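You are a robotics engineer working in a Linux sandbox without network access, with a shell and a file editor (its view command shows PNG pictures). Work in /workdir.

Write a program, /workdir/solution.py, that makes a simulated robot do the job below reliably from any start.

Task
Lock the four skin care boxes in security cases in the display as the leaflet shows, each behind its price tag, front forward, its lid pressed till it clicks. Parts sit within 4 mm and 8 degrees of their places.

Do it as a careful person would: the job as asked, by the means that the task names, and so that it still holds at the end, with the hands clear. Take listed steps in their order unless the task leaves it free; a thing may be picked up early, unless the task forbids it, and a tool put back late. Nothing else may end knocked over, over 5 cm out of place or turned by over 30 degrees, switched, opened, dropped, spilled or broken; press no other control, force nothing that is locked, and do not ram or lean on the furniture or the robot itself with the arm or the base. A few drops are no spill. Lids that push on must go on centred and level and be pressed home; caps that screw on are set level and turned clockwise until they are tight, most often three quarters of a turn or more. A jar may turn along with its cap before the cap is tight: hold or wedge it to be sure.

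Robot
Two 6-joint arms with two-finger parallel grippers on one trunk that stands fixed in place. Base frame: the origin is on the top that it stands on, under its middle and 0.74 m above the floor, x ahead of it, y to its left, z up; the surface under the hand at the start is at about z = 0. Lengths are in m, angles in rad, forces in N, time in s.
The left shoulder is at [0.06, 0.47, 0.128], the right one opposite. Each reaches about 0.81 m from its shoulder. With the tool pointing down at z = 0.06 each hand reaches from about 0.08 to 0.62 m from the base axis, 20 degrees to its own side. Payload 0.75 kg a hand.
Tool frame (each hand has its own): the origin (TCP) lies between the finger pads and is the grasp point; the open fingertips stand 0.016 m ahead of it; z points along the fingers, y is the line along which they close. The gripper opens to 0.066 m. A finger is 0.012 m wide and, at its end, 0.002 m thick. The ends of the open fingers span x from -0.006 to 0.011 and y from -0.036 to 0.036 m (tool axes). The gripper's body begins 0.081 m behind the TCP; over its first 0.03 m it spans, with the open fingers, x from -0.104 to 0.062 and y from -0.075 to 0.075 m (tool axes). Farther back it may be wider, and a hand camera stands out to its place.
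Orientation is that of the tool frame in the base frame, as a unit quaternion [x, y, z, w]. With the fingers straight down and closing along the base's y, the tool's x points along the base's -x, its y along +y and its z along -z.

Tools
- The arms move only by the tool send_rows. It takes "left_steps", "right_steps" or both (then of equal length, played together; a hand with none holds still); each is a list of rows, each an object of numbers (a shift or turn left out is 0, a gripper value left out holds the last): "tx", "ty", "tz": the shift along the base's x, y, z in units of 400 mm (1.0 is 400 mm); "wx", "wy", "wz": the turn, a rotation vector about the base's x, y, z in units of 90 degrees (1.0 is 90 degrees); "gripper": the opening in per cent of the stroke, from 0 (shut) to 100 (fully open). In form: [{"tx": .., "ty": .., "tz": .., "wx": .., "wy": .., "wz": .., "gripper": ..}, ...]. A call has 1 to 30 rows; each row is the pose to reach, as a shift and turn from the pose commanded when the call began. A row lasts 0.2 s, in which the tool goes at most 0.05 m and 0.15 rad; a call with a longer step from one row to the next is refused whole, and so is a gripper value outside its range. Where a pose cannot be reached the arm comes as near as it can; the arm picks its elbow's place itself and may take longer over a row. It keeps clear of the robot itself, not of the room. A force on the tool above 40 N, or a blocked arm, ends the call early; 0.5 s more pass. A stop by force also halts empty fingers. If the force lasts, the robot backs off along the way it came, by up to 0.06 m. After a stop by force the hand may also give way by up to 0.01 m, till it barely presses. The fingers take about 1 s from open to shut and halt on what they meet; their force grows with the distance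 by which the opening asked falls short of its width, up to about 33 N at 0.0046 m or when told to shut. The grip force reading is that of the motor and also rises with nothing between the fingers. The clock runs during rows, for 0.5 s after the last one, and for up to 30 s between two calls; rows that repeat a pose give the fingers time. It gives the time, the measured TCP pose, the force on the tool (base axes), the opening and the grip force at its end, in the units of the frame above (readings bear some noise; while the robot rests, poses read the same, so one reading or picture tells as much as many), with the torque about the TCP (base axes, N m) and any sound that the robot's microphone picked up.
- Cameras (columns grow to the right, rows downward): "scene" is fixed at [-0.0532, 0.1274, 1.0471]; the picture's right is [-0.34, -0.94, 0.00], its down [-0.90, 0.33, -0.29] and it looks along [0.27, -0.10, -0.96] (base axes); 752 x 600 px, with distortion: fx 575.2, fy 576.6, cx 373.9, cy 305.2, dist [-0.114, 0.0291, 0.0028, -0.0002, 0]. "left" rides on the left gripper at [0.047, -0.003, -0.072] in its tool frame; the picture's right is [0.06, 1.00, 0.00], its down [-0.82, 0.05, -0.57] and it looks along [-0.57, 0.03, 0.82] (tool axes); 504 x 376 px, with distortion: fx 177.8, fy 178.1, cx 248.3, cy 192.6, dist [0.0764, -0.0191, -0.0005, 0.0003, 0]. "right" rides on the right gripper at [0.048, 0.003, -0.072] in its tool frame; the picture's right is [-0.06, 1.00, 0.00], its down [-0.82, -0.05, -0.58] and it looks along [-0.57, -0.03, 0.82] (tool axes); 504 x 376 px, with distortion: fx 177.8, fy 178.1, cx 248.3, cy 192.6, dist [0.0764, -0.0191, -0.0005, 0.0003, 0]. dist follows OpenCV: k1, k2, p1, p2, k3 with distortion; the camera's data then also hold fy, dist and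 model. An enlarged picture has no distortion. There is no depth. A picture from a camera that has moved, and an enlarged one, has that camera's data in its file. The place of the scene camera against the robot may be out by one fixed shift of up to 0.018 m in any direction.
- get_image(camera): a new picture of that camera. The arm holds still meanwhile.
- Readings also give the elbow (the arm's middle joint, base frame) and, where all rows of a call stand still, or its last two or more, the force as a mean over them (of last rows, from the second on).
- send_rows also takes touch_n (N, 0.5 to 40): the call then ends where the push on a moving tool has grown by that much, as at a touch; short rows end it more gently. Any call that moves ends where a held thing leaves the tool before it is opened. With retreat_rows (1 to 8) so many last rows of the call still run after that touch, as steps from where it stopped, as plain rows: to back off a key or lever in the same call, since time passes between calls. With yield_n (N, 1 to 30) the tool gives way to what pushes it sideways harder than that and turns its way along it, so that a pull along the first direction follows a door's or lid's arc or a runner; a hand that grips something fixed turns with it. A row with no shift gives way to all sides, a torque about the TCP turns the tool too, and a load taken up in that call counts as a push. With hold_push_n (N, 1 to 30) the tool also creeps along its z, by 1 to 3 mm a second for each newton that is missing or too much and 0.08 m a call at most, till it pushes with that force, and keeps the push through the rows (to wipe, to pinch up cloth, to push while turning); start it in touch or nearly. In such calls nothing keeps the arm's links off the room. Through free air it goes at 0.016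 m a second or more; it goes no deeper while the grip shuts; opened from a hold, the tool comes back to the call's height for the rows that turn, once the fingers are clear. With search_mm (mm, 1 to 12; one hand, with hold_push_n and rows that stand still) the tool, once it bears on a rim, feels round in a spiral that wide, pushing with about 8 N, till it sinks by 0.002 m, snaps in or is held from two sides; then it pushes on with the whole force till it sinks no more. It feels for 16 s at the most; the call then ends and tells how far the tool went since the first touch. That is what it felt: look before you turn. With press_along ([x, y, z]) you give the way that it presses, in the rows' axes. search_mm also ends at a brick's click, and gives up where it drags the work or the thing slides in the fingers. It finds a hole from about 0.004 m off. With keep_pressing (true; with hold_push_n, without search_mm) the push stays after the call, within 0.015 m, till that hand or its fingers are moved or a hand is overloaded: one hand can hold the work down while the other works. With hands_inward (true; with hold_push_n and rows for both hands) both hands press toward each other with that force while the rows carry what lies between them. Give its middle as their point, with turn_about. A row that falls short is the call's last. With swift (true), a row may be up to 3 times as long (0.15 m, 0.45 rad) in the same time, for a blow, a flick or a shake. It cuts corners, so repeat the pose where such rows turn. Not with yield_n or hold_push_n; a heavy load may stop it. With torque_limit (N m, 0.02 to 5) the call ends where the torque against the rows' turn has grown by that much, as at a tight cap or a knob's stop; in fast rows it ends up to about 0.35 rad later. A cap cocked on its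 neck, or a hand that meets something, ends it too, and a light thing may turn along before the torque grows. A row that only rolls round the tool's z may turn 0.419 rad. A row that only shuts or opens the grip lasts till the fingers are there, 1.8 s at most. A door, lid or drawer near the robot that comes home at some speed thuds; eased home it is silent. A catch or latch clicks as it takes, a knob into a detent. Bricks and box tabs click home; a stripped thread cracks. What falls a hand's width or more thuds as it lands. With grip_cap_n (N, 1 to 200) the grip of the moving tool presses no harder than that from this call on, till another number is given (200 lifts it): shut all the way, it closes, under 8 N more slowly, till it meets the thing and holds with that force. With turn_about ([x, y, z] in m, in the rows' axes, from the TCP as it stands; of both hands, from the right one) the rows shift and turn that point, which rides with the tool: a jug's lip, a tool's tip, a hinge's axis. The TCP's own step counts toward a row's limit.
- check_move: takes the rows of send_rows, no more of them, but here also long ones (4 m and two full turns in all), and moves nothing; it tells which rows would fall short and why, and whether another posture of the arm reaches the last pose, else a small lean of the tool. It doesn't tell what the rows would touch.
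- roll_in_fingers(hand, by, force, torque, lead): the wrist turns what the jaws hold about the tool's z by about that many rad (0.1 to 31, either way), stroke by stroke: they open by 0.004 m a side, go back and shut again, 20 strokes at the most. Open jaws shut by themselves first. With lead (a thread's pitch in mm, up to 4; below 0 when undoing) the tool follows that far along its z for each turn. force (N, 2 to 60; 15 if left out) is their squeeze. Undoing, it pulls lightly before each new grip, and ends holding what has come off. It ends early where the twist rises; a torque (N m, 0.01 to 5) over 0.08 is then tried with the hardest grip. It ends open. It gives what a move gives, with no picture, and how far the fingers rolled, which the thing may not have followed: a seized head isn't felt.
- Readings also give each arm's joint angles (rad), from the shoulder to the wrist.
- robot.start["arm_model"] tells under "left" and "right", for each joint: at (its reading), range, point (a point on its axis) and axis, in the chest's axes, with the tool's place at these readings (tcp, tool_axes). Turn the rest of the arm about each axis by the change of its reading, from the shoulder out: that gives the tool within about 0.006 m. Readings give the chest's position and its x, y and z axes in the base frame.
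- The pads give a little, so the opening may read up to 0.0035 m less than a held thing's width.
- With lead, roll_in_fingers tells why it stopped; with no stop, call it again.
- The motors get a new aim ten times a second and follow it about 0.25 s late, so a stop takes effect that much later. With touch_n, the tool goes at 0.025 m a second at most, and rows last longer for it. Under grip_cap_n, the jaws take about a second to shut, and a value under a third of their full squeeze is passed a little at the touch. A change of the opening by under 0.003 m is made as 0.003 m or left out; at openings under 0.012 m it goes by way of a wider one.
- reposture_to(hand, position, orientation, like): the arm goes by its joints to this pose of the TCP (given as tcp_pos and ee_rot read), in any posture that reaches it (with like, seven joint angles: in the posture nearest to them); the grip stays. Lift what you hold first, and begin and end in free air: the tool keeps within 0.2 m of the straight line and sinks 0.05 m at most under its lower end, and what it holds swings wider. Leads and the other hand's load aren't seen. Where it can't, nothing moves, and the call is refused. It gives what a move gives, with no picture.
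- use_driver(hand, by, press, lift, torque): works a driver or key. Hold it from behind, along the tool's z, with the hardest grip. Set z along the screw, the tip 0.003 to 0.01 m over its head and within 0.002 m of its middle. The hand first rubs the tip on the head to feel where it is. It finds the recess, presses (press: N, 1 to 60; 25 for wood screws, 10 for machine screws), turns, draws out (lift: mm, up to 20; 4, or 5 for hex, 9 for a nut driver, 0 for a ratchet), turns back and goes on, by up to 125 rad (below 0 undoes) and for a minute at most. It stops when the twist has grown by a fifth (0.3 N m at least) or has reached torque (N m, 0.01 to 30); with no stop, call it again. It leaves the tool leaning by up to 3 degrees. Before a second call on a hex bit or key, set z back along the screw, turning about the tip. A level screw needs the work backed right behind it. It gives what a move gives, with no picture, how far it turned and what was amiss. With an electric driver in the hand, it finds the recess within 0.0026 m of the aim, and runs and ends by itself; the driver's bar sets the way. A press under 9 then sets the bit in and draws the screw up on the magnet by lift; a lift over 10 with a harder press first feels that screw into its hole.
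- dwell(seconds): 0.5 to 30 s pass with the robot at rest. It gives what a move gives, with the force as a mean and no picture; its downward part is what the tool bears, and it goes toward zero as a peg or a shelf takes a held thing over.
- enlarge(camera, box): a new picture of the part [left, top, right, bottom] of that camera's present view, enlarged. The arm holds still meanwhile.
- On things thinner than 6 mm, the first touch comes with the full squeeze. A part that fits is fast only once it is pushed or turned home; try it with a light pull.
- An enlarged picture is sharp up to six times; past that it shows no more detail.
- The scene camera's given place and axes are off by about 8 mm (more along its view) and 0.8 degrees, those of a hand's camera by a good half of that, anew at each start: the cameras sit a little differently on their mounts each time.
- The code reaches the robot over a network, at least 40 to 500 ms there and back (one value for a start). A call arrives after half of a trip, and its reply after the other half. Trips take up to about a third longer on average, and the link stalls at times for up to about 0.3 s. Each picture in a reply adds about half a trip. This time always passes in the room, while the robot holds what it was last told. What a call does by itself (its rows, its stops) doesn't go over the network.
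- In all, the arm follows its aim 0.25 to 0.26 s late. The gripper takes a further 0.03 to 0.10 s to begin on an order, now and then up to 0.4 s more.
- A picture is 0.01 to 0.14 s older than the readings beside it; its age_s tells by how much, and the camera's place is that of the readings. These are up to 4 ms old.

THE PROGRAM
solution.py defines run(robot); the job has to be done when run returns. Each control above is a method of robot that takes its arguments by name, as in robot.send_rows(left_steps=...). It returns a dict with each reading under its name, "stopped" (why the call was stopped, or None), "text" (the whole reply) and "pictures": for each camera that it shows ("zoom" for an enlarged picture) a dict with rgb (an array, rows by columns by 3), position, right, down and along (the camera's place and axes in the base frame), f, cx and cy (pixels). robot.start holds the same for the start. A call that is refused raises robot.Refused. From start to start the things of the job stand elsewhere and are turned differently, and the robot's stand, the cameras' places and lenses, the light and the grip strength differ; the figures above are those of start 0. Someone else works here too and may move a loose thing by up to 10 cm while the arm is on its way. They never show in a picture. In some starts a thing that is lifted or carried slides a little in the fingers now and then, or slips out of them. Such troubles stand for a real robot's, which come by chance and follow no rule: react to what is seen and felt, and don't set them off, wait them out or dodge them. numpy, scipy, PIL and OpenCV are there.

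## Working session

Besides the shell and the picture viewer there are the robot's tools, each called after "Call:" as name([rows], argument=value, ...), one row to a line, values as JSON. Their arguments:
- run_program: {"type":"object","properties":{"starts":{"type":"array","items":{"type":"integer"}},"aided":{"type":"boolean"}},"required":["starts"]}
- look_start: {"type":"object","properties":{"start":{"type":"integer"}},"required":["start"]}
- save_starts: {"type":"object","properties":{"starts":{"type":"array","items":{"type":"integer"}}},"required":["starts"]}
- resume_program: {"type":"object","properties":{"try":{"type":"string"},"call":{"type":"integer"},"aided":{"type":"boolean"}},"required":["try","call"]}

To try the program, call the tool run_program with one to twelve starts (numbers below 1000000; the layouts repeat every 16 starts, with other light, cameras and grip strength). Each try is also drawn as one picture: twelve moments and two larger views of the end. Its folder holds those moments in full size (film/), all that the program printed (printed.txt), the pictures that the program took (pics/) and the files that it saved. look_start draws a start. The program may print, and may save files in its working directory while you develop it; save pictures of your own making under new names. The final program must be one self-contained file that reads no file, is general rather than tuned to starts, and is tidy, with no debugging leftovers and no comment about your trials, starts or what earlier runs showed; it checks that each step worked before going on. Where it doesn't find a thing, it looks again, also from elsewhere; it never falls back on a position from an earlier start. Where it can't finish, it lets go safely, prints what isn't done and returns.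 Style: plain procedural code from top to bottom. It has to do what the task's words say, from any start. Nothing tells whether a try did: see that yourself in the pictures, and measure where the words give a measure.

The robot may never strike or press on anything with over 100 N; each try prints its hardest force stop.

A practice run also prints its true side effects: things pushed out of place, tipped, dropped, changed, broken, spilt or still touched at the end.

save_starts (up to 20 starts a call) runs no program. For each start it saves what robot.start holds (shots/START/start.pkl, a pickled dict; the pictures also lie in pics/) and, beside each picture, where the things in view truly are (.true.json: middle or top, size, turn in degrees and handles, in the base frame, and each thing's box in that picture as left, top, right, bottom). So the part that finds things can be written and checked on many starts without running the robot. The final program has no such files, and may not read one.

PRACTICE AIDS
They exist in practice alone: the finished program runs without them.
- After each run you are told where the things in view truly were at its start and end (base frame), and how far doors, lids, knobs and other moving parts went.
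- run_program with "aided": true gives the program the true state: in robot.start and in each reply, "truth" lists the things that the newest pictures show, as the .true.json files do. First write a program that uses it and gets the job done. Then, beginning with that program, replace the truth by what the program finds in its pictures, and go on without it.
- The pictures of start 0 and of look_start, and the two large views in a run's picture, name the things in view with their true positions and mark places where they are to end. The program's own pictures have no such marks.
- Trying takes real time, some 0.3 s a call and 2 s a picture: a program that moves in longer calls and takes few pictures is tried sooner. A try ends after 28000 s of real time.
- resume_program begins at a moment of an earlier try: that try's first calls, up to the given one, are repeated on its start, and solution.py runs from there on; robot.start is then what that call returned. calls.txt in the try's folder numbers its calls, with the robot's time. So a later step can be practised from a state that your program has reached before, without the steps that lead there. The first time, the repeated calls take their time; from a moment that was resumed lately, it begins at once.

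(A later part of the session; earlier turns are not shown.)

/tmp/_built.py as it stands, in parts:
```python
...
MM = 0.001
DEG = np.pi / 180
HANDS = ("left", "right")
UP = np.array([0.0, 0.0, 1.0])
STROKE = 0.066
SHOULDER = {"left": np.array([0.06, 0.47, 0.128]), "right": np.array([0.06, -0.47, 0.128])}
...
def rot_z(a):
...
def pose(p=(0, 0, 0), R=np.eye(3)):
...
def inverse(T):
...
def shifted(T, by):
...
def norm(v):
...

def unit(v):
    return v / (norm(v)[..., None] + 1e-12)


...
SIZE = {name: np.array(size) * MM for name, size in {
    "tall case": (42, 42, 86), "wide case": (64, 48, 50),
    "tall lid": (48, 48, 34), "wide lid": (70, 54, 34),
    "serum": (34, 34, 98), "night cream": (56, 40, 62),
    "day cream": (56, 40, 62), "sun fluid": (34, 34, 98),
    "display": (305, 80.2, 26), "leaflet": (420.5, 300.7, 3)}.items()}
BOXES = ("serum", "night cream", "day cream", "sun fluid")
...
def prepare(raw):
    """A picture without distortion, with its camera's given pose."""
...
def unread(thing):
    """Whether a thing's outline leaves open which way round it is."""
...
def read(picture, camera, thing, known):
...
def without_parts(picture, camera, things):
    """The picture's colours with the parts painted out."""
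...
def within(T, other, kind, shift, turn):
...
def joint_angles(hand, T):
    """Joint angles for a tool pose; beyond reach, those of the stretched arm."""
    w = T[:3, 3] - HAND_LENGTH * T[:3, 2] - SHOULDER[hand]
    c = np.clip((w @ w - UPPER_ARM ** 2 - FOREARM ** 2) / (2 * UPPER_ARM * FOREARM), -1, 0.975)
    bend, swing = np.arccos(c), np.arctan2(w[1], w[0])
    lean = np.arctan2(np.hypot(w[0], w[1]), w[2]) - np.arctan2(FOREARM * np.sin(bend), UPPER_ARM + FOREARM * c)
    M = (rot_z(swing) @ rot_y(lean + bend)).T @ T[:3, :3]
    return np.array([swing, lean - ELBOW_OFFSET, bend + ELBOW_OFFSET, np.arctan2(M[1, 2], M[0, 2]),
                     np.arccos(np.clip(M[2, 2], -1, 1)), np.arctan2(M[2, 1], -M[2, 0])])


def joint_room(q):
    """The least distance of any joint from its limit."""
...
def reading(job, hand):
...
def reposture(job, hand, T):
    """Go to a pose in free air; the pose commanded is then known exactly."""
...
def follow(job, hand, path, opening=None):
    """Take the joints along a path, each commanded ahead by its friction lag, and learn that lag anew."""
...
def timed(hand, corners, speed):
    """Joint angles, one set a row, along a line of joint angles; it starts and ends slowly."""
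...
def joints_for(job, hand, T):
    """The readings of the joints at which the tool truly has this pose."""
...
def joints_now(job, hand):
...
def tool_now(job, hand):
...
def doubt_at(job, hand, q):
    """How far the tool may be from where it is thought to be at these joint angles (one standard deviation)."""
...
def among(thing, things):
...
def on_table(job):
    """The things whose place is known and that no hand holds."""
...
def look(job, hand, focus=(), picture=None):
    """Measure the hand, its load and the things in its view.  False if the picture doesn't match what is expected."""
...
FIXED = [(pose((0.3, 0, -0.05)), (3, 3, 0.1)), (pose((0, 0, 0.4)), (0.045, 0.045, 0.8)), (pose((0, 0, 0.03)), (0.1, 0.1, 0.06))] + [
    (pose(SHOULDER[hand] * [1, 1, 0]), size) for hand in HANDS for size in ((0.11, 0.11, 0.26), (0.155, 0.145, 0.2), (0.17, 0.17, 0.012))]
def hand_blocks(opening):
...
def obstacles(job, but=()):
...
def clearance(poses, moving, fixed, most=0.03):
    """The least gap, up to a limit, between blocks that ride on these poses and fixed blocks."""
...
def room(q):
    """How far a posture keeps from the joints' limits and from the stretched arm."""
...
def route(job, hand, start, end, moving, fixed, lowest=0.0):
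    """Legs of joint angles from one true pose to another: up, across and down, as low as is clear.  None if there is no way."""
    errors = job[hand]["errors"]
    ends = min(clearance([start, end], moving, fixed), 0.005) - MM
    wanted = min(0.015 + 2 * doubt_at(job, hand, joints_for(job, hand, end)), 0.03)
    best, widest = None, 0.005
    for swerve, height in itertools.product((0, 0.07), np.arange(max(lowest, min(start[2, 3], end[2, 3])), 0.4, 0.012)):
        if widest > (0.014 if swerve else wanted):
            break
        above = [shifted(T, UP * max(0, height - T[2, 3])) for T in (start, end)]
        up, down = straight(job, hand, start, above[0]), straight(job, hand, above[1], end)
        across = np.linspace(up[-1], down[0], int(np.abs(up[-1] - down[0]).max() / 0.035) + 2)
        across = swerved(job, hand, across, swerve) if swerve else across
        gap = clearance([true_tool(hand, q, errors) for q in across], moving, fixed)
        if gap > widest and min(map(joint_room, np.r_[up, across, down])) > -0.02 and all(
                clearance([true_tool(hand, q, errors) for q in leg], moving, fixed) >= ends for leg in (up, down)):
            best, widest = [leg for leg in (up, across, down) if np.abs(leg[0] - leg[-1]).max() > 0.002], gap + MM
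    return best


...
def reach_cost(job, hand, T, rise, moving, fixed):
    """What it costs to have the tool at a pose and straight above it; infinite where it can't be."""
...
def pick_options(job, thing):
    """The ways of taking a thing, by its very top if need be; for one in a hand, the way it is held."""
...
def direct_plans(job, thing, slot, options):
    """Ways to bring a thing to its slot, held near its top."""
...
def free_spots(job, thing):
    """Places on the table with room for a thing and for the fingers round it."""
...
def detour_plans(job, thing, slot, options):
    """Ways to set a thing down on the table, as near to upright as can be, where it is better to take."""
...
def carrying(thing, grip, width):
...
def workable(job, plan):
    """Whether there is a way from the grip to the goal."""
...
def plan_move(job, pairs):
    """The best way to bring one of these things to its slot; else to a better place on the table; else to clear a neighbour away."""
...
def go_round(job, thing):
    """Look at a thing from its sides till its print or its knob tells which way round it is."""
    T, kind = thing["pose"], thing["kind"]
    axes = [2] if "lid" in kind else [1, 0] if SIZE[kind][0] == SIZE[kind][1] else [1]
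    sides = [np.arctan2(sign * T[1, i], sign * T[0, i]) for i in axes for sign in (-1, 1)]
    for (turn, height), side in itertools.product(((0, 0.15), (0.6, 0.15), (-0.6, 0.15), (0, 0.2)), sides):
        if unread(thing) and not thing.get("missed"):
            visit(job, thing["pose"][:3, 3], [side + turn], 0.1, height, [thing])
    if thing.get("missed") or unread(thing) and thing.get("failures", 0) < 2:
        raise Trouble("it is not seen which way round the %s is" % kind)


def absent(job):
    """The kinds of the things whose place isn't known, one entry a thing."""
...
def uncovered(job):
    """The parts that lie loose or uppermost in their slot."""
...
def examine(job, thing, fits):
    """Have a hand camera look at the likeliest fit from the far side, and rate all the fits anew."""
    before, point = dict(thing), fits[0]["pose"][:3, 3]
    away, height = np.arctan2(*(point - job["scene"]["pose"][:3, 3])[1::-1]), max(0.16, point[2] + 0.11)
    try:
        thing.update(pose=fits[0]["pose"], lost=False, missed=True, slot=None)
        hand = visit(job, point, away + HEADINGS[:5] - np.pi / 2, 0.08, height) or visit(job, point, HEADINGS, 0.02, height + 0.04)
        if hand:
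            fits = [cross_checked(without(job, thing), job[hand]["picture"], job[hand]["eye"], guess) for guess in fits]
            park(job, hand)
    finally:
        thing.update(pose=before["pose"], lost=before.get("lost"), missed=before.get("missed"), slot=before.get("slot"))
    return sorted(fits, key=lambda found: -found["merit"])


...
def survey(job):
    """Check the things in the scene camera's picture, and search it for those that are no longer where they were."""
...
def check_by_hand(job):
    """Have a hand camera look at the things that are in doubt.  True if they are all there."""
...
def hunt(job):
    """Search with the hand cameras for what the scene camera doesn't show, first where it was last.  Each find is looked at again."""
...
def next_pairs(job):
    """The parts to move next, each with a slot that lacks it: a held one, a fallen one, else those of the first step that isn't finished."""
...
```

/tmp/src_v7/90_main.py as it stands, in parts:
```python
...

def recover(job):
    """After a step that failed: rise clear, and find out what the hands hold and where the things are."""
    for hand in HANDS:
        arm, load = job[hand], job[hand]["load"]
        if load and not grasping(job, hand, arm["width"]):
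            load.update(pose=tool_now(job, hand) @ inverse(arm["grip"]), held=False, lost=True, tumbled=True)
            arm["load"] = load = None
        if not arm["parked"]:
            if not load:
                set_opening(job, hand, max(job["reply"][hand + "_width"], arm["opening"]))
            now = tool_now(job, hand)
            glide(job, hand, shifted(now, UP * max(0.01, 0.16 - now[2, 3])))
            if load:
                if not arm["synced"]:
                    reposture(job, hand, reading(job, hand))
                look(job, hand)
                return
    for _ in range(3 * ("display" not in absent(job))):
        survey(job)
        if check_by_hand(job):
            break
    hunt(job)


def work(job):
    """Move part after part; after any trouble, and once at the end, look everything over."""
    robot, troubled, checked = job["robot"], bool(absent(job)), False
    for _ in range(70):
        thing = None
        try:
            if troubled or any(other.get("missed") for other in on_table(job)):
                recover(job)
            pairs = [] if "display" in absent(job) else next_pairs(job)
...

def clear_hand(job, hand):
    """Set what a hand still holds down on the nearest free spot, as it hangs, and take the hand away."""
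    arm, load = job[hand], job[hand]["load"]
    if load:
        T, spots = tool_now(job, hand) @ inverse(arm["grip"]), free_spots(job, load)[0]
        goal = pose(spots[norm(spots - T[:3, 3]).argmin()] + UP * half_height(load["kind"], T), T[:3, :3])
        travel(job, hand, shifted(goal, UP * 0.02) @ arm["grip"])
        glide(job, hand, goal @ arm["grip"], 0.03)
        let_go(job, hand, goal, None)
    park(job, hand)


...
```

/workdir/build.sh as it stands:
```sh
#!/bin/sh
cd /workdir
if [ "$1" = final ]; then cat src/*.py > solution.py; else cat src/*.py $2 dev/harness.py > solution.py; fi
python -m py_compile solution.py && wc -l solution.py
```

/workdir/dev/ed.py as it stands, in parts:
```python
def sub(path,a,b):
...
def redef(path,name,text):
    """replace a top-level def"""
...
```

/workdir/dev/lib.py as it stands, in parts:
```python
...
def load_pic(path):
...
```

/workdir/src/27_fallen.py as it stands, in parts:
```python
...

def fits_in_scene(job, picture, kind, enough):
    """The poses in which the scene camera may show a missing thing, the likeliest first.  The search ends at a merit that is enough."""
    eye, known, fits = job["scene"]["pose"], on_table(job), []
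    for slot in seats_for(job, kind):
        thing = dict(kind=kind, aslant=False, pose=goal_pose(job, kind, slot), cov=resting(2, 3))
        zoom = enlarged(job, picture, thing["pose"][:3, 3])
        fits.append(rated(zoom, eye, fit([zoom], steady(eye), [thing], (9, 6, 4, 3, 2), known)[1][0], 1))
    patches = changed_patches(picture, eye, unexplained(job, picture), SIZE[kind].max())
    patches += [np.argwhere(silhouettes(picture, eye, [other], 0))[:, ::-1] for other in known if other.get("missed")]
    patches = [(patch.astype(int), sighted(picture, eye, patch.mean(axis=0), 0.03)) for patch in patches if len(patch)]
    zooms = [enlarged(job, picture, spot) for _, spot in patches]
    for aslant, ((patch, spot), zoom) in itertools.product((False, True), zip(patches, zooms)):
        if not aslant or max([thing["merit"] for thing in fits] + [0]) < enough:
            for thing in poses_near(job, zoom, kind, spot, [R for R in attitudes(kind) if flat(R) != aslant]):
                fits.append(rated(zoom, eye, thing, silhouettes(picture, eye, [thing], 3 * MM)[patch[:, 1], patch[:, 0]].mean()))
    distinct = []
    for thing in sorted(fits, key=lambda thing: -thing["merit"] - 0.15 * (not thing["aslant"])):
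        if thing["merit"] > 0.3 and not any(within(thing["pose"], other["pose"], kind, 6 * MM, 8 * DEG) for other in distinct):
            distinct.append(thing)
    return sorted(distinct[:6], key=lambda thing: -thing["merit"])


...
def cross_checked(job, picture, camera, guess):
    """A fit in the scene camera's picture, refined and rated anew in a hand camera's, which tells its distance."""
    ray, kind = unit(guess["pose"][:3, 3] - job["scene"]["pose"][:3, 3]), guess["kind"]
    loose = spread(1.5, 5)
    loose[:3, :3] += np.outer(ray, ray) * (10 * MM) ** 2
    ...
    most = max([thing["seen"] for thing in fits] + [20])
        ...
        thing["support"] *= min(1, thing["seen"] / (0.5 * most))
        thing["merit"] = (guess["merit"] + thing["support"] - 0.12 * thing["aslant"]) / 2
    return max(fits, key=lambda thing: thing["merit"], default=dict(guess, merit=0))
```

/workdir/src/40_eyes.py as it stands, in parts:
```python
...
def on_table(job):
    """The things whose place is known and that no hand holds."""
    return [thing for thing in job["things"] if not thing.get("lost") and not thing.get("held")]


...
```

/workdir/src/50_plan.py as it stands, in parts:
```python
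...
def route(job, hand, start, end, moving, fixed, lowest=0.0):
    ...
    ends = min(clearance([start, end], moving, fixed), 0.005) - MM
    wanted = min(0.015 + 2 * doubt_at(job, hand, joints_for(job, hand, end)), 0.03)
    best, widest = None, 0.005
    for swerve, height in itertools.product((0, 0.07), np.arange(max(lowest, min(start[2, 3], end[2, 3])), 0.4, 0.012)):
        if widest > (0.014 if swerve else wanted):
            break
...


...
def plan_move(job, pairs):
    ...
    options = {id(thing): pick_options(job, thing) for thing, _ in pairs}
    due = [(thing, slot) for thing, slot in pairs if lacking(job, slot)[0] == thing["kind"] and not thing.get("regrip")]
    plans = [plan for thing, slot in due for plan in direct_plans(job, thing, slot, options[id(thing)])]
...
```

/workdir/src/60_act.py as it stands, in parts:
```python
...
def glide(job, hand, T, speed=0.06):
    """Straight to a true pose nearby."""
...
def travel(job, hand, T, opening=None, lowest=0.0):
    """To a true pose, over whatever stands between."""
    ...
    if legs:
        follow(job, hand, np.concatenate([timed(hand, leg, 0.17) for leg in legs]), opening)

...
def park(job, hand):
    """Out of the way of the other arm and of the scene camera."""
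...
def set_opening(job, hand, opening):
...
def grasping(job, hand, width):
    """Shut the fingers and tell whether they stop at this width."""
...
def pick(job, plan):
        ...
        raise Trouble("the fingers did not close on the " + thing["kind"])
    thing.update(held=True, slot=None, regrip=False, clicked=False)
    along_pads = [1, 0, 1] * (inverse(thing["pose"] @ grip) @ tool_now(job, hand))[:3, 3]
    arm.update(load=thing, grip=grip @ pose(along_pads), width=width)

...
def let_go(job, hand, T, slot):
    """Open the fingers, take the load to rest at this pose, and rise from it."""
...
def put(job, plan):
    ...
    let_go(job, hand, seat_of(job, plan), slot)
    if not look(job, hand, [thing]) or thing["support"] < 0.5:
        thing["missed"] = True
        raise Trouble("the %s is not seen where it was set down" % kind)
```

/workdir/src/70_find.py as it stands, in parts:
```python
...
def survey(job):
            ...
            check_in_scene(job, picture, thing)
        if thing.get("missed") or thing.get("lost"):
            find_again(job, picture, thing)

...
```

```bash
cd /workdir && cat dev/lib.py dev/p5.py | head -60; cat > dev/q1.py <<'E'
exec(open('/workdir/dev/lib.py').read())
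np.set_printoptions(precision=3,suppress=True,linewidth=170)
st,hand,P,focus,truth=pickle.load(open('/workdir/runs/038_start126/looks/132.pkl','rb'))
job=pickle.loads(st)
class R:
    def check_move(s,**k): return dict(text='')
job['robot']=R()
thing=job['right']['load']; print(among(thing,job['things']))
q=joints_now(job,'right'); print(q,joint_room(q), tool_now(job,'right')[:3,3])
pairs=next_pairs(job); print([(t['kind'],s) for t,s in pairs], thing.get('regrip'),thing.get('failures'))
opts=pick_options(job,thing)
for t,s in pairs:
    dp=direct_plans(job,t,s,opts); print('direct',s,[(round(p['cost'],2),workable(job,p)) for p in dp])
    dp=detour_plans(job,t,s,opts); print('detour',s,[(round(p['cost'],2),p['goal'][:2,3],workable(job,p)) for p in dp][:14])
g=opts[0]['grip']; print(clearance([tool_now(job,'right')],carrying(thing,g,0.048),obstacles(job,[thing])))
E
python dev/q1.py
```

```text
import glob, pickle, json, sys, time
_src=''.join(open(f).read() for f in sorted(glob.glob('/workdir/src/*.py')))
open('/tmp/_built.py','w').write(_src)
exec(compile(_src,'/tmp/_built.py','exec'))
np.set_printoptions(precision=3,suppress=True,linewidth=170)
def kind_of(n):
    n=n.replace('security ','').replace('lock ','').replace(' box','').replace('case leaflet','leaflet')
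    return n if n in SIZE else None
def true_things(truth,sd=(0.3,0.3,0.05),rd=(0.02,0.02,0.3)):
    out=[]
    for t in truth:
        k=kind_of(t['name'])
        if k: out.append(dict(kind=k,pose=pose(t['centre'],rot_z(t['yaw']*DEG)),cov=spread(np.array(sd),np.array(rd))))
    return out
def draw(picture,camera,things,scale=1,gain=1.3,others=()):
    im=np.clip(picture['rgb']*gain,0,255).astype(np.uint8)[:,:,::-1].copy()
    im[picture['free']==0]=im[picture['free']==0]//2+np.array([60,0,0],np.uint8)
    im=cv2.resize(im,None,fx=scale,fy=scale,interpolation=cv2.INTER_CUBIC)
    for t in things:
        e=visible_edges(picture,camera,t,list(things)+list(others))
        if len(e['uv'])==0: continue
        d,tr=edge_points(picture,e,2)
        for u,dd,w in zip(e['uv'],d,tr):
            c=(0,255,0) if w>0.3 and abs(dd)<1.2 else (0,0,255)
            cv2.circle(im,tuple(np.rint(((u+0.5)*scale-0.5)*16).astype(int)),16,c,-1,cv2.LINE_AA,4)
    return im
def back(picture,camera,uv,z):
    d=camera[:3,:3]@np.r_[(np.array(uv)-picture['centre'])/picture['f'],1]
    return camera[:3,3]+d*(z-camera[2,3])/d[2]
def fmt(d): return '['+' '.join('%5.1f'%v for v in d[:3]/MM)+' |'+' '.join('%5.2f'%v for v in d[3:]/DEG)+']'
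def grid(ims,cols,path):
    h=max(i.shape[0] for i in ims); w=max(i.shape[1] for i in ims)
    c=np.zeros(((len(ims)+cols-1)//cols*h,cols*w,3),np.uint8)
    for k,i in enumerate(ims): c[k//cols*h:k//cols*h+i.shape[0],k%cols*w:k%cols*w+i.shape[1]]=i
    cv2.imwrite(path,c)
from PIL import Image
def load_pic(path):
    j=json.load(open(path.replace('.png','.json'))); j['rgb']=np.array(Image.open(path).convert('RGB')); return j
import sys; sys.path.insert(0,'/workdir/dev')
from p1 import *
class RR:
    n=0
    def check_move(s,**k): s.n+=1; return dict(text="")
def at(job,h,T):
    q=joints_for(job,h,T); T=tool_pose(h,q); job['reply'][h+'_tcp_pos']=T[:3,3]; job['reply'][h+'_ee_rot']=Rotation.from_matrix(T[:3,:3]).as_quat(); job[h]['command']=T
for seed in range(int(sys.argv[1]),int(sys.argv[2])):
    rng=np.random.default_rng(seed); s=int(rng.integers(16))
    job=layout(s); t0=time.time(); out=[]; job['robot']=RR(); [t.update(read=True) for t in job['things']]; job['reply']={}
    far=int(rng.integers(12))
    for i,t in enumerate(parts_among(job['things'])):
        for _ in range(100):
            a=rng.uniform(0,7); T=nudged(t['pose'],np.r_[rng.normal(0,0.015,2)+(i==far)*rng.uniform(0.04,0.1)*np.array([np.cos(a),np.sin(a)]),0,0,0,rng.uniform(0,7) if rng.random()<0.5 else rng.normal(0,0.4)])
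            if clearance([T],[(pose(),SIZE[t['kind']])],obstacles(job,[t])[1:])>0.015 and T[0,3]>0.02 and min(norm(T[:3,3]-SHOULDER[h]) for h in HANDS)>0.19: t['pose']=T; break
    for h in HANDS: job[h].update(parked=True); at(job,h,berths(h)[0])
    n=0; bad=0
    for k in range(30):
        pairs=next_pairs(job)
        if not pairs: break
        try: p=plan_move(job,pairs)
        except Trouble as e: t=pairs[0][0]; out.append('NONE(%s %s)'%(t['kind'],t['pose'][:2,3].round(2))); t['failures']=t.get('failures',0)+1; continue
True
[ 1.426  0.614  0.889 -0.069  1.398 -0.165] 0.5857147080965378 [0.161 0.086 0.163]
[('tall lid', 0), ('tall lid', 3)] True 3
direct 0 []
detour 0 []
direct 3 []
detour 3 []
0.03
```

```bash
cd /workdir && cat >> dev/q1.py <<'E'
print(g, opts[0]['width'], job['right']['failed'].__len__(), thing['pose'])
spots,free=free_spots(job,thing); print(len(spots))
fixed=obstacles(job,[thing])
for spot in [(0.3,-0.1,0),(0.35,-0.2,0)]:
  for turn in np.arange(0,360,90)*DEG:
    goal=pose(np.array(spot)+UP*0.017,rot_z(turn)); T=goal@g
    mv=hand_blocks(0.06)
    print(spot,turn,T[:3,3],room(joints_for(job,'right',T)),clearance([T],mv[:10],fixed[:1]),clearance([T],mv,fixed[1:]),reach_cost(job,'right',T,0.02,mv,fixed))
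E
python dev/q1.py
```

```text
True
[ 1.426  0.614  0.889 -0.069  1.398 -0.165] 0.5857147080965378 [0.161 0.086 0.163]
[('tall lid', 0), ('tall lid', 3)] True 3
direct 0 []
detour 0 []
direct 3 []
detour 3 []
0.03
[[-0.036  0.997 -0.063  0.001]
 [ 0.946  0.014 -0.325 -0.002]
 [-0.323 -0.072 -0.944  0.004]
 [ 0.     0.     0.     1.   ]] 0.048 0 [[-0.999 -0.022 -0.026  0.163]
 [ 0.019 -0.993  0.116  0.083]
 [-0.029  0.115  0.993  0.158]
 [ 0.     0.     0.     1.   ]]
583
(0.3, -0.1, 0) 0.0 [ 0.301 -0.102  0.021] 0.40320401779258486 -0.0016903811247709413 -0.007000459274425087 inf
(0.3, -0.1, 0) 1.5707963267948966 [ 0.302 -0.099  0.021] 0.7591702984680263 -0.0016903811247709413 -0.01601058781082226 inf
(0.3, -0.1, 0) 3.141592653589793 [ 0.299 -0.098  0.021] 0.41999723463494154 -0.0016903811247709413 -0.008082330136471368 inf
(0.3, -0.1, 0) 4.71238898038469 [ 0.298 -0.101  0.021] 0.5910108540055239 -0.0016903811247709413 -0.01649576359903967 inf
(0.35, -0.2, 0) 0.0 [ 0.351 -0.202  0.021] 0.5707383321280366 -0.0016903811247709413 0.027341274694720204 inf
(0.35, -0.2, 0) 1.5707963267948966 [ 0.352 -0.199  0.021] 0.5862243611347494 -0.0016903811247709413 0.018091850551440337 inf
(0.35, -0.2, 0) 3.141592653589793 [ 0.349 -0.198  0.021] 0.4383124996714941 -0.0016903811247709413 0.03 inf
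(0.35, -0.2, 0) 4.71238898038469 [ 0.348 -0.201  0.021] 0.3636150454377378 -0.0016903811247709413 0.03 inf
```

```bash
cd /workdir && cat > dev/q2.py <<'E'
exec(open('/workdir/dev/lib.py').read())
import os
rows=[]
for run in sorted(glob.glob('runs/03[58]_start*')):
    if run.endswith('126'): continue
    for f in sorted(glob.glob(run+'/looks/*.pkl')):
        job=pickle.loads(pickle.load(open(f,'rb'))[0])
        held=[job[h]['load'] for h in HANDS if job[h]['load']]
        for t in uncovered(job):
            if t.get('slot') is not None and t.get('seen',0)>0: rows.append((run[5:],f[-7:-4],t['kind'],t['slot'],t['seen'],t['support'],bool(held)))
pickle.dump(rows,open('/tmp/rows.pkl','wb'))
for cls in ('case','box','lid'):
    R=[r for r in rows if (cls in r[2] or cls=='box' and r[2] in BOXES)]
    print(cls,len(R))
    for s0,s1 in ((4,8),(8,12),(12,18),(18,30),(30,200)):
        v=np.array([r[5] for r in R if s0<=r[4]<s1]); print('  seen',s0,s1,len(v),[(v<x).sum() for x in (0.1,0.2,0.3,0.4,0.5,0.6)])
print([r for r in rows if r[4]>10 and r[5]<0.25][:60])
E
python dev/q2.py
```

```text
case 1380
  seen 4 8 45 [np.int64(7), np.int64(7), np.int64(8), np.int64(9), np.int64(10), np.int64(11)]
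  seen 8 12 121 [np.int64(1), np.int64(3), np.int64(6), np.int64(11), np.int64(18), np.int64(25)]
  seen 12 18 463 [np.int64(0), np.int64(2), np.int64(5), np.int64(10), np.int64(21), np.int64(35)]
  seen 18 30 420 [np.int64(1), np.int64(1), np.int64(1), np.int64(3), np.int64(5), np.int64(10)]
  seen 30 200 329 [np.int64(0), np.int64(0), np.int64(0), np.int64(0), np.int64(1), np.int64(1)]
box 1678
  seen 4 8 265 [np.int64(56), np.int64(86), np.int64(106), np.int64(133), np.int64(155), np.int64(193)]
  seen 8 12 189 [np.int64(7), np.int64(15), np.int64(26), np.int64(34), np.int64(50), np.int64(58)]
  seen 12 18 281 [np.int64(2), np.int64(10), np.int64(23), np.int64(39), np.int64(61), np.int64(82)]
  seen 18 30 496 [np.int64(0), np.int64(2), np.int64(5), np.int64(9), np.int64(17), np.int64(21)]
  seen 30 200 371 [np.int64(0), np.int64(0), np.int64(0), np.int64(0), np.int64(0), np.int64(5)]
lid 1004
  seen 4 8 15 [np.int64(2), np.int64(2), np.int64(3), np.int64(3), np.int64(4), np.int64(4)]
  seen 8 12 45 [np.int64(10), np.int64(19), np.int64(21), np.int64(21), np.int64(24), np.int64(25)]
  seen 12 18 58 [np.int64(0), np.int64(12), np.int64(20), np.int64(27), np.int64(28), np.int64(32)]
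  seen 18 30 239 [np.int64(1), np.int64(1), np.int64(2), np.int64(16), np.int64(65), np.int64(109)]
  seen 30 200 645 [np.int64(0), np.int64(0), np.int64(0), np.int64(15), np.int64(37), np.int64(111)]
[('035_start115', '047', 'wide case', 1, np.float64(11.111049058090654), np.float64(0.16214741253468984), False), ('035_start202', '096', 'wide lid', 1, np.float64(11.454199055798831), np.float64(0.1303471289328797), True), ('035_start202', '097', 'wide lid', 1, np.float64(12.463018832869738), np.float64(0.16102212718394016), True), ('035_start209', '083', 'serum', 0, np.float64(13.970973656684592), np.float64(0.20773841050003278), True), ('035_start209', '085', 'serum', 0, np.float64(16.210703616686885), np.float64(0.2375663068137529), True), ('035_start209', '086', 'serum', 0, np.float64(18.23028038655539), np.float64(0.21006582613494504), True), ('035_start209', '087', 'serum', 0, np.float64(15.1012642067599), np.float64(0.15933545223654702), True), ('035_start209', '088', 'serum', 0, np.float64(14.70481327561982), np.float64(0.1205399594246163), False), ('035_start211', '086', 'sun fluid', 3, np.float64(14.997579975099468), np.float64(0.22774803395145915), False), ('035_start228', '025', 'wide case', 2, np.float64(11.810377006192475), np.float64(0.05581600929900731), False), ('035_start228', '092', 'wide lid', 1, np.float64(11.246688036759247), np.float64(0.13116723957660675), True), ('035_start228', '093', 'wide lid', 1, np.float64(12.319615865546115), np.float64(0.16136637513423463), True), ('035_start250', '101', 'wide lid', 1, np.float64(10.620579434652644), np.float64(0.09289439408941955), True), ('035_start271', '068', 'serum', 0, np.float64(13.78432369960247), np.float64(0.16200234191856444), True), ('035_start271', '072', 'serum', 0, np.float64(14.940981296424917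), np.float64(0.08107720718434479), False), ('035_start271', '087', 'wide lid', 1, np.float64(10.15979270320048), np.float64(0.09666843510581988), True), ('035_start271', '088', 'wide lid', 1, np.float64(13.072125741016018), np.float64(0.15491190627391568), True), ('035_start271', '089', 'wide lid', 1, np.float64(13.558598352676647), np.float64(0.18750841851475147), True), ('035_start282', '101', 'wide lid', 1, np.float64(11.051425312192741), np.float64(0.13377311516942558), True), ('035_start282', '102', 'wide lid', 1, np.float64(12.485911903935152), np.float64(0.16194234947853375), True), ('035_start296', '015', 'wide case', 2, np.float64(15.112399400126513), np.float64(0.21537609731764726), True), ('035_start296', '073', 'serum', 0, np.float64(13.140904495985708), np.float64(0.22492724241427914), True), ('035_start296', '075', 'serum', 0, np.float64(10.058853107502536), np.float64(0.14936860018654477), True), ('035_start296', '076', 'serum', 0, np.float64(10.975782830856884), np.float64(0.06643561041564079), True), ('035_start296', '103', 'wide lid', 1, np.float64(12.00969457109434), np.float64(0.13033280750523824), True), ('035_start311', '046', 'tall case', 3, np.float64(14.248161449888721), np.float64(0.1570170022786537), True), ('035_start311', '074', 'serum', 0, np.float64(17.951587973390716), np.float64(0.22207490548517414), True), ('035_start311', '077', 'serum', 0, np.float64(16.22034906841121), np.float64(0.14459976309867412), False), ('035_start311', '107', 'wide lid', 1, np.float64(12.035259901411475), np.float64(0.12910894531168568), True), ('035_start345', '082', 'wide lid', 1, np.float64(12.0), np.float64(0.208713896115621), True), ('035_start345', '098', 'wide lid', 2, np.float64(11.108421513880744), np.float64(0.13408626676152288), True), ('035_start345',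 '109', 'wide lid', 1, np.float64(10.646840637280064), np.float64(0.17153053248975636), True), ('035_start359', '044', 'tall case', 3, np.float64(13.526053787391307), np.float64(0.171579048087865), True), ('035_start359', '083', 'sun fluid', 3, np.float64(13.216874496639951), np.float64(0.10634211904638952), False), ('035_start359', '088', 'wide lid', 2, np.float64(10.020243319623134), np.float64(0.050364378374227296), True), ('035_start359', '089', 'wide lid', 2, np.float64(14.749082525421942), np.float64(0.180414349151757), True), ('038_start124', '067', 'night cream', 1, np.float64(15.021683382027126), np.float64(0.2325110877113565), True), ('038_start124', '089', 'wide lid', 1, np.float64(11.255823501738453), np.float64(0.09350498404543756), True), ('038_start125', '040', 'wide case', 2, np.float64(18.79423936165562), np.float64(0.0012999549382680063), True), ('038_start127', '073', 'serum', 0, np.float64(16.11417038591022), np.float64(0.17718996496830558), True), ('038_start127', '074', 'serum', 0, np.float64(14.276593763915612), np.float64(0.12143092542483121), True), ('038_start127', '075', 'serum', 0, np.float64(10.9765358499296), np.float64(0.14311405163805735), True), ('038_start127', '076', 'serum', 0, np.float64(11.206035475967003), np.float64(0.039923572200393304), True), ('038_start127', '077', 'serum', 0, np.float64(10.938695194064037), np.float64(0.09492322635952463), True), ('038_start127', '095', 'wide lid', 1, np.float64(12.356975848289038), np.float64(0.16728210151461198), True), ('038_start128', '084', 'wide lid', 1, np.float64(11.283173159605289), np.float64(0.1348573189763007), True), ('038_start128', '085', 'wide lid', 1, np.float64(12.544449016292207), np.float64(0.1633819923628738), True), ('038_start128', '093', 'wide lid', 2, np.float64(13.029657840635352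), np.float64(0.1946638472014721), True), ('038_start129', '062', 'serum', 0, np.float64(18.704608289421735), np.float64(0.19615209654076735), True), ('038_start129', '063', 'serum', 0, np.float64(18.4691695486827), np.float64(0.16040862062929434), True), ('038_start129', '064', 'serum', 0, np.float64(15.976729600648575), np.float64(0.05652612791176593), False), ('038_start129', '080', 'wide lid', 1, np.float64(11.934773274798042), np.float64(0.2263135118897568), True), ('038_start130', '085', 'wide lid', 2, np.float64(11.607858765256168), np.float64(0.1346385219640088), True), ('038_start132', '082', 'wide lid', 1, np.float64(11.075945301011382), np.float64(0.0), True), ('038_start133', '077', 'serum', 0, np.float64(11.732041851691482), np.float64(0.21109084786703783), True), ('038_start133', '078', 'serum', 0, np.float64(10.595552949760709), np.float64(0.10781072304580959), True), ('038_start134', '069', 'sun fluid', 3, np.float64(14.335078771976555), np.float64(0.189471625905807), True), ('038_start134', '070', 'sun fluid', 3, np.float64(13.413926772759494), np.float64(0.20129740301264884), True), ('038_start134', '071', 'sun fluid', 3, np.float64(10.966572432448974), np.float64(0.14084357171571077), True), ('038_start134', '094', 'wide lid', 2, np.float64(10.68714417725166), np.float64(0.09544839369713834), True)]
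```

```bash
cd /workdir && ls dev | tr '\n' ' '; for f in dev/x_*.py; do echo "== $f"; head -30 $f | cut -c1-220; done; sed -n 370,392p runs/038_start126/calls.txt | cut -c1-200
```

```text
__pycache__ c1.py c2.py cat.py d0.py d1.py d2.py d3.py d4.py d5.py data.py disp.py e1.py ed.py f1.py f2.py f3.py f4.py fake.py g1.py g2.py h1.py h2.py h3.py harness.py k1.py k2.py k3.py k4.py k5.py k6.py kin.py l1.py l2.py lf.py lf2.py lg.sh lib.py m1.py m2.py mont.py o1.py o2.py o3.py o4.py o5.py o6.py o7.py p1.py p2.py p3.py p4.py p5.py q1.py q2.py r1.py r2.py r3.py r4.py r5.py rd1.py rd2.py rd3.py rd4.py rd5.py rd6.py rig.py s1.py s10.py s11.py s2.py s3.py s4.py s5.py s6.py s7.py s8.py s9.py t1.py tc.py tr.py tt.py x_body.py x_drop.py x_inj.py x_long.py x_probe.py x_stiff.py == dev/x_body.py

def run(robot):
    job = dict(robot=robot, reply=robot.start, things=[])
    for hand in HANDS:
        job[hand] = dict(errors=np.zeros(len(ERROR_SIZE)))
        reposture(job, hand, parking(hand))
    rng=np.random.default_rng(int(abs(robot.start['left_tcp_pos'][0])*1e4))
    out=[]; t0=time.time()
    for hand in HANDS:
        side=np.sign(SHOULDER[hand][1])
        home=pose((0.25,0.3*side,0.25),rot_z(-0.7*side)@rot_y(np.pi))
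        reposture(job,hand,home); q0=joint_angles(hand,home)
        n=0
        while n<130:
            post=n%2
            c=np.array([0,0,0]) if post else SHOULDER[hand]*[1,1,0]
            a=rng.uniform(-0.3,1.7)*side if post else rng.uniform(-1.75,0.3)*side
            p=c+(rng.uniform(0.06,0.18) if post else rng.uniform(0.1,0.22))*np.array([np.cos(a),np.sin(a),0])+UP*rng.uniform(0.015,0.12)
            T=pose(p,rot_z(rng.uniform(-np.pi,np.pi))@rot_y(np.pi+rng.choice([0,0,9,-9,18,-18,27,-27,36,-36])*DEG))
            q=joint_angles(hand,T)
            gap=clearance([T],hand_blocks(STROKE),FIXED[1:],0.08)
            if room(q)<0.06 or gap<-0.01 or gap>0.06: continue
            high=shifted(T,UP*(0.27-p[2])); 
            away=shifted(high,unit((p-c)*[1,1,0])*0.06); q1=joint_angles(hand,away)
            if room(q1)<0.02: continue
            n+=1
            poses=[tool_pose(hand,q0+(q1-q0)*s) for s in (0.25,0.5,0.75,1)]+[shifted(away,UP*(p[2]-0.27)),T]
            try: r=robot.check_move(**{hand+'_steps':rows_to(home,poses)})
            except robot.Refused as e: r=dict(text='REFUSED '+str(e))
            out.append((hand,post,T,gap,r['text'],[k for k in r]))
== dev/x_drop.py


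LIMIT=330
NAMES={'tall case':'tall security case','wide case':'wide security case','tall lid':'tall lock lid','wide lid':'wide lock lid'}
def run(robot):
    job=begin(robot); R=robot; n=0
    if absent(job): recover(job)
    first=robot.get_image(camera='scene') if False else None
    for step in range(3):
        for slot in (1,2,0,3):
            kind=parts_of(slot)[step]
            loose=[t for t in on_table(job) if t['kind']==kind and t.get('slot') is None and not t.get('done')]
            try:
                plan=best_of(job,[p for t in loose for p in direct_plans(job,t,slot,pick_options(job,t))])
                if not plan: continue
                t=plan['thing']; t['done']=True
                plan['drop']=2 if len(in_slot(job,slot))<step or step==2 else int(R.rng.random()<0.5)
                pick(job,plan); put(job,plan)
            except (Trouble,robot.Refused) as e:
                hand=plan['hand']; arm=job[hand]; held=t.get('held'); R.drop=None
                if held:
                    last=tool_now(job,hand)@inverse(arm['grip']); set_opening(job,hand,STROKE); t.update(held=False,lost=True,pose=last); arm['load']=None
                now=tool_now(job,hand); glide(job,hand,shifted(now,UP*max(0.01,0.17-now[2,3])))
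                for h in HANDS: park(job,h)
                r=robot.get_image(camera='scene'); raw=r['pictures']['scene']; truth=r['truth']
                same=[u for u in truth if u['name']==NAMES.get(kind,kind+' box')]
                others=[o for o in on_table(job) if o['kind']==kind and o is not t]
                same=sorted(same,key=lambda u:-min([norm(o['pose'][:3,3]-u['centre']) for o in others]+[1]))
                if not same or not held: log('NOT SEEN',kind); continue
                u=same[0]; c=np.array(u['centre']); log('DROPPED',kind,'from',last[:3,3],'to',c,'tilt',u.get('tilt'),'yaw',u['yaw'])
== dev/x_inj.py


INJECT=0.17; MOST_DROPS=2
== dev/x_long.py
LIMIT=900
== dev/x_probe.py


def work(job):
    for point in [np.array([x, y * side, 0]) for side in (1, -1) for x, y in ((0.14, 0.15), (0.32, 0.1), (0.42, 0.28), (0.26, 0.34), (0.25, 0.5))]:
        try: visit(job, point, HEADINGS, 0.02, 0.19)
        except Trouble: pass
    job["things"] = []
    globals()["lacking"] = lambda *a: []
== dev/x_stiff.py

def run(robot):
    job = begin(robot); out=[]; rng=np.random.default_rng(1)
    for hand in HANDS:
        side=np.sign(SHOULDER[hand][1]); arm=job[hand]
        spots,free=free_spots(job,dict(kind='wide lid'))
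        for want,tilt in (((0.2,0.15*side,0),0),((0.3,0.3*side,0),20)):
            p=spots[np.argmin(norm(spots-want)-3*free)]
            T=pose(p+UP*0.1,rot_z(-0.9*side)@rot_y(np.pi-tilt*DEG))
            travel(job,hand,T,0.0); look(job,hand)
            glide(job,hand,shifted(T,-UP*0.075))
            q=joints_now(job,hand); c0=arm['command']
            base=shifted(c0,-UP*0.008)
            for k in range(12):
                send(job,hand,[base]*2)
                if job['reply'][hand+'_force'][2]>15: break
                base=shifted(base,-UP*0.002)
            for k in range(22):
                d=np.r_[rng.normal(0,0.0015,2),rng.uniform(-0.0025,0.002),rng.normal(0,0.012,3)]*(k>0)
                ok=send(job,hand,[nudged(base,d)]*4)
                r=job['reply']; q=joints_now(job,hand)
                if not ok: print('stop',r['stopped']); break
                out.append((hand,tilt,joint_angles(hand,arm['command']),q,np.r_[r[hand+'_mean force'],r[hand+'_moment']],r[hand+'_joint angles']))
            send(job,hand,[shifted(base,UP*0.1)])
        park(job,hand)
    pickle.dump(out,open('stiff.pkl','wb'))
370 369.7 s send_rows
371 370.0 s get_image
372 371.9 s send_rows
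373 372.1 s get_image
374 373.7 s send_rows
375 373.9 s get_image
376 375.9 s send_rows
377 380.6 s send_rows
378 380.8 s get_image
379 382.8 s send_rows
380 384.6 s send_rows
381 384.8 s get_image
382 389.1 s send_rows
383 389.3 s get_image
384 391.7 s send_rows
385 394.1 s send_rows
386 395.9 s send_rows
387 396.1 s get_image
388 403.3 s send_rows
389 404.4 s send_rows
390 411.2 s send_rows
391 412.6 s send_rows
392 412.8 s get_image
```

```bash
cd /workdir && cp -r src /tmp/src_v8 && cat > /tmp/e1.py <<'E'
exec(open('/workdir/dev/ed.py').read())
# route: keep farther off
sub('50_plan','''    wanted = min(0.015 + 2 * doubt_at(job, hand, joints_for(job, hand, end)), 0.03)
''','')
sub('50_plan','if widest > (0.014 if swerve else wanted):','if widest > (0.014 if swerve else 0.03):')
sub('60_act','''        follow(job, hand, np.concatenate([timed(hand, leg, 0.17) for leg in legs]), opening)''',
 '''        paths = [timed(hand, leg, 0.17) for leg in legs]
        follow(job, hand, np.concatenate([np.r_[path, path[-1:]] for path in paths])[:-1], opening)''')
# a load is set down after any trouble
sub('50_plan','and not thing.get("regrip")]','and not thing.get("held")]')
sub('60_act','thing.update(held=True, slot=None, regrip=False, clicked=False)','thing.update(held=True, slot=None, clicked=False)')
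sub('60_act','arm.update(load=thing, grip=grip @ pose(along_pads), width=width)','arm.update(load=thing, grip=grip @ pose(along_pads), width=width, setbacks=0)')
open('/workdir/src/60_act.py','a').write('''

def set_aside(job, hand):
    """Set a load down as it hangs, on the free spot that the arm reaches best."""
    arm, now = job[hand], tool_now(job, hand)
    load, blocks = arm["load"], carrying(arm["load"], arm["grip"], STROKE)
    height = now[2, 3] - clearance([now], blocks, FIXED[:1], 1) + 2 * MM
    swing = [np.arctan2(*(point - SHOULDER[hand])[1::-1]) for point in [now[:3, 3], *free_spots(job, load)[0]]]
    goals = [pose(spot + UP * height, rot_z(turn - swing[0]) @ now[:3, :3]) for spot, turn in zip(free_spots(job, load)[0], swing[1:])]
    goal = max(goals, key=lambda T: min(room(joints_for(job, hand, T)), 0.3) + 15 * clearance([T], blocks, obstacles(job)[1:])
               - abs(norm(T[:3, 3] - SHOULDER[hand]) - 0.4) - 0.2 * norm(T[:3, 3] - now[:3, 3]))
    travel(job, hand, shifted(goal, UP * 0.02))
    glide(job, hand, goal, 0.03)
    let_go(job, hand, goal @ inverse(arm["grip"]), None)
    load["missed"] = True
''')
redef('90_main','recover','''
def recover(job):
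    """After a step that failed: rise clear and find out what the hands hold.  True if they are empty."""
    for hand in HANDS:
        arm, load = job[hand], job[hand]["load"]
        if load and not grasping(job, hand, arm["width"]):
            load.update(pose=tool_now(job, hand) @ inverse(arm["grip"]), held=False, lost=True, tumbled=True)
            arm["load"] = load = None
        if not arm["parked"]:
            if not load:
                set_opening(job, hand, max(job["reply"][hand + "_width"], arm["opening"]))
            now = tool_now(job, hand)
            glide(job, hand, shifted(now, UP * max(0.01 * (now[2, 3] < 0.2), 0.16 - now[2, 3])))
        if load:
            arm["setbacks"] += 1
            if not arm["synced"]:
                reposture(job, hand, reading(job, hand))
            look(job, hand)
            if arm["setbacks"] < 3:
                return False
            set_aside(job, hand)
    return True


def look_over(job):
    """Make sure where all the things are."""
    for _ in range(3 * ("display" not in absent(job))):
        survey(job)
        if check_by_hand(job):
            break
    hunt(job)
''')
redef('90_main','work','''
def work(job):
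    """Move part after part.  After any trouble, set down what is held and look everything over; so also at the end."""
    robot, troubled, checked = job["robot"], bool(absent(job)), False
    for _ in range(70):
        thing = None
        try:
            if (troubled or any(other.get("missed") for other in on_table(job))) and recover(job):
                look_over(job)
                troubled = False
            pairs = [] if "display" in absent(job) else next_pairs(job)
            if not pairs and checked:
                return
            checked = not pairs
            troubled = troubled or checked
            for thing, _ in pairs:
                if unread(thing) and not thing.get("held"):
                    go_round(job, thing)
            if pairs:
                thing = pairs[0][0]
                plan = plan_move(job, pairs)
                thing = plan["thing"]
                if not thing.get("held"):
                    pick(job, plan)
                put(job, plan)
                thing["failures"] = thing.get("failures", 0) + (not plan.get("helps", True))
        except (Trouble, robot.Refused):
            troubled = True
            if thing:
                thing["failures"] = thing.get("failures", 0) + 1
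''')
redef('90_main','clear_hand','')
sub('90_main','''            clear_hand(job, hand)
''','''            if job[hand]["load"]:
                set_aside(job, hand)
            park(job, hand)
''')
# twins and locked lids
sub('27_fallen','''def fits_in_scene(''','''def seen_twice(job, found):
    """Whether a fit only shows again a like thing whose place is known."""
    return any(np.array_equal(SIZE[other["kind"]], SIZE[found["kind"]]) and norm(other["pose"][:3, 3] - found["pose"][:3, 3]) < 0.025
               for other in on_table(job) if not other.get("missed"))


def fits_in_scene(''')
sub('27_fallen','''        if thing["merit"] > 0.3 and not any(within(thing["pose"], other["pose"], kind, 6 * MM, 8 * DEG) for other in distinct):
''','''        repeated = seen_twice(job, thing) or any(within(thing["pose"], other["pose"], kind, 6 * MM, 8 * DEG) for other in distinct)
        if thing["merit"] > 0.3 and not repeated:
''')
sub('27_fallen','''        thing["merit"] = (guess["merit"] + thing["support"] - 0.12 * thing["aslant"]) / 2
''','''        thing["merit"] = (guess["merit"] + thing["support"] - 0.12 * thing["aslant"]) / 2 * (not seen_twice(job, thing))
''')
sub('70_find','''        if thing.get("missed") or thing.get("lost"):
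''','''        if thing.get("missed") and not thing.get("clicked") or thing.get("lost"):
''')
sub('60_act','''    if not look(job, hand, [thing]) or thing["support"] < 0.5:
''','''    if not look(job, hand, [thing]) or thing["support"] < (0.35 if thing["clicked"] else 0.5):
''')
E
python /tmp/e1.py && cat src/90_main.py | sed -n 28,120p; grep -n "clicked" src/*
```

```text
def next_pairs(job):
    """The parts to move next, each with a slot that lacks it: a held one, a fallen one, else those of the first step that isn't finished."""
    loose = [thing for thing in parts_among(on_table(job)) if thing.get("slot") is None and thing.get("failures", 0) < MOST_FAILURES]
    strays = [thing for thing in loose if thing.get("tumbled") and thing.get("failures", 0) < 4]
    for thing in [thing for thing in job["things"] if thing.get("held")] + [thing for thing in strays if not upright(thing["pose"])]:
        return [(thing, slot) for slot in range(len(POCKETS)) if thing["kind"] in lacking(job, slot)]
    pairs = [(thing, slot) for slot in range(len(POCKETS)) for thing in loose if lacking(job, slot)[:1] == [thing["kind"]]]
    pairs = [(thing, slot) for thing, slot in pairs if len(in_slot(job, slot)) == min(len(in_slot(job, other)) for _, other in pairs)]
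    return [pair for pair in pairs if among(pair[0], strays)] or pairs


def recover(job):
    """After a step that failed: rise clear and find out what the hands hold.  True if they are empty."""
    for hand in HANDS:
        arm, load = job[hand], job[hand]["load"]
        if load and not grasping(job, hand, arm["width"]):
            load.update(pose=tool_now(job, hand) @ inverse(arm["grip"]), held=False, lost=True, tumbled=True)
            arm["load"] = load = None
        if not arm["parked"]:
            if not load:
                set_opening(job, hand, max(job["reply"][hand + "_width"], arm["opening"]))
            now = tool_now(job, hand)
            glide(job, hand, shifted(now, UP * max(0.01 * (now[2, 3] < 0.2), 0.16 - now[2, 3])))
        if load:
            arm["setbacks"] += 1
            if not arm["synced"]:
                reposture(job, hand, reading(job, hand))
            look(job, hand)
            if arm["setbacks"] < 3:
                return False
            set_aside(job, hand)
    return True


def look_over(job):
    """Make sure where all the things are."""
    for _ in range(3 * ("display" not in absent(job))):
        survey(job)
        if check_by_hand(job):
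            break
    hunt(job)


def work(job):
    """Move part after part.  After any trouble, set down what is held and look everything over; so also at the end."""
    robot, troubled, checked = job["robot"], bool(absent(job)), False
    for _ in range(70):
        thing = None
        try:
            if (troubled or any(other.get("missed") for other in on_table(job))) and recover(job):
                look_over(job)
                troubled = False
            pairs = [] if "display" in absent(job) else next_pairs(job)
            if not pairs and checked:
                return
            checked = not pairs
            troubled = troubled or checked
            for thing, _ in pairs:
                if unread(thing) and not thing.get("held"):
                    go_round(job, thing)
            if pairs:
                thing = pairs[0][0]
                plan = plan_move(job, pairs)
                thing = plan["thing"]
                if not thing.get("held"):
                    pick(job, plan)
                put(job, plan)
                thing["failures"] = thing.get("failures", 0) + (not plan.get("helps", True))
        except (Trouble, robot.Refused):
            troubled = True
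            if thing:
                thing["failures"] = thing.get("failures", 0) + 1


def run(robot):
    job = begin(robot)
    work(job)
    for hand in HANDS:
        try:
            if job[hand]["load"]:
                set_aside(job, hand)
            park(job, hand)
        except (Trouble, robot.Refused) as trouble:
            print("Not done: the %s hand is not clear (%s)." % (hand, trouble))
    for slot, (_, _, box) in enumerate(POCKETS):
        for kind in lacking(job, slot):
            print("Not done: the %s is not in its place behind the %s tag." % (kind, box))
    if not any(lacking(job, slot) for slot in range(len(POCKETS))):
        print("All four boxes are locked in their cases.")
src/35_motion.py:48:            arm["load"]["clicked"] = True
src/60_act.py:104:    thing.update(held=True, slot=None, clicked=False)
src/60_act.py:180:    while not lid["clicked"] and felt < 36 and aim < 70:
src/60_act.py:185:    if not lid["clicked"]:
src/60_act.py:203:    """Take a lid down over its box and press it home.  Once it has clicked, nothing but letting go is left."""
src/60_act.py:210:        if not lid["clicked"]:
src/60_act.py:233:    if not look(job, hand, [thing]) or thing["support"] < (0.35 if thing["clicked"] else 0.5):
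src/70_find.py:68:            seated = before.get("clicked")
src/70_find.py:121:        if thing.get("missed") and not thing.get("clicked") or thing.get("lost"):
```

```bash
cd /workdir && cat > /tmp/e2.py <<'E'
exec(open('/workdir/dev/ed.py').read())
sub('50_plan','''    best, widest = None, 0.005
''','''    wanted = min(0.015 + 2 * doubt_at(job, hand, joints_for(job, hand, end)) + 0.15 * norm(start[:2, 3] - end[:2, 3]), 0.03)
    best, widest = None, 0.005
''')
sub('50_plan','if widest > (0.014 if swerve else 0.03):','if widest > (0.014 if swerve else wanted):')
sub('60_act','''    swing = [np.arctan2(*(point - SHOULDER[hand])[1::-1]) for point in [now[:3, 3], *free_spots(job, load)[0]]]
    goals = [pose(spot + UP * height, rot_z(turn - swing[0]) @ now[:3, :3]) for spot, turn in zip(free_spots(job, load)[0], swing[1:])]
''','''    goals = [pose(spot + UP * height, rot_z(bearing(spot - SHOULDER[hand]) - bearing(now[:3, 3] - SHOULDER[hand])) @ now[:3, :3])
             for spot in free_spots(job, load)[0]]
''')
sub('00_head','''def unit(v):''','''def bearing(v):
    return np.arctan2(v[1], v[0])


def unit(v):''')
sub('70_find','np.arctan2(*(point - job["scene"]["pose"][:3, 3])[1::-1])','bearing(point - job["scene"]["pose"][:3, 3])')
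sub('70_find','np.arctan2(sign * T[1, i], sign * T[0, i])','bearing(sign * T[:3, i])')
sub('30_arm','np.arctan2(w[1], w[0])','bearing(w)')
E
python /tmp/e2.py; ls runs/038_start126/ runs/038_start126/pics | head -50 | tr '\n' ' '
cat > dev/mkres.py <<'E'
"""mkres RUN STATEFILE : a dev piece that starts from a saved state"""
exec(open('/workdir/dev/lib.py').read())
import base64,zlib
run,f=sys.argv[1:3]
st=pickle.load(open('runs/%s/%s'%(run,f),'rb'))
if isinstance(st,tuple): st=pickle.loads(st[0])
first=pickle.load(open(sorted(glob.glob('runs/%s/s*_*.pkl'%run),key=lambda p:p[-7:])[0],'rb'))
pic=[p for p in sorted(glob.glob('runs/%s/pics/*scene.png'%run)) if '000_' not in p][0]
bare=without_parts(prepare(load_pic(pic)),first['scene']['pose'],first['things'])
st['bare']=cv2.imencode('.png',bare.astype(np.uint8))[1].tobytes(); del st['reply']
open('dev/x_res.py','w').write('''
LIMIT=%s
def begin(robot):
    import base64,zlib
    job=pickle.loads(zlib.decompress(base64.b64decode(%r)))
    job.update(robot=robot,reply=robot.start,bare=cv2.imdecode(np.frombuffer(job['bare'],np.uint8),1).astype(np.float32))
    for h in HANDS: job[h]['setbacks']=0
    job['things'][0]['missed']=job['things'][0].get('missed'); _FORCE[0]=1
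    return job
_FORCE=[0]; _abs=absent
def absent(job):
    if _FORCE[0]: _FORCE[0]=0; return ['x']
    return _abs(job)
'''%(sys.argv[3] if len(sys.argv)>3 else 600,base64.b64encode(zlib.compress(pickle.dumps(st)))))
print(pic)
E
python dev/mkres.py 038_start126 looks/086.pkl && ./build.sh dev dev/x_res.py
```

```text
runs/038_start126/: calls.txt film film.png log.txt looks moves.pkl pics printed.txt solution.py state_035.pkl state_074.pkl state_116.pkl state_138.pkl state_170.pkl state_192.pkl state_218.pkl state_237.pkl state_309.pkl state_366.pkl state_392.pkl state_435.pkl state_482.pkl state_528.pkl state_end.pkl  runs/038_start126/pics: 000_left.json 000_left.png 000_right.json 000_right.png 000_scene.json 000_scene.png 006_scene.json 006_scene.png 007_zoom.json 007_zoom.png 008_zoom.json 008_zoom.png 010_zoom.json 010_zoom.png 011_zoom.json 011_zoom.png 012_zoom.json 012_zoom.png 013_zoom.json 013_zoom.png 041_left.json 041_left.png 043_left.json runs/038_start126/pics/006_scene.png
2278 solution.py
```

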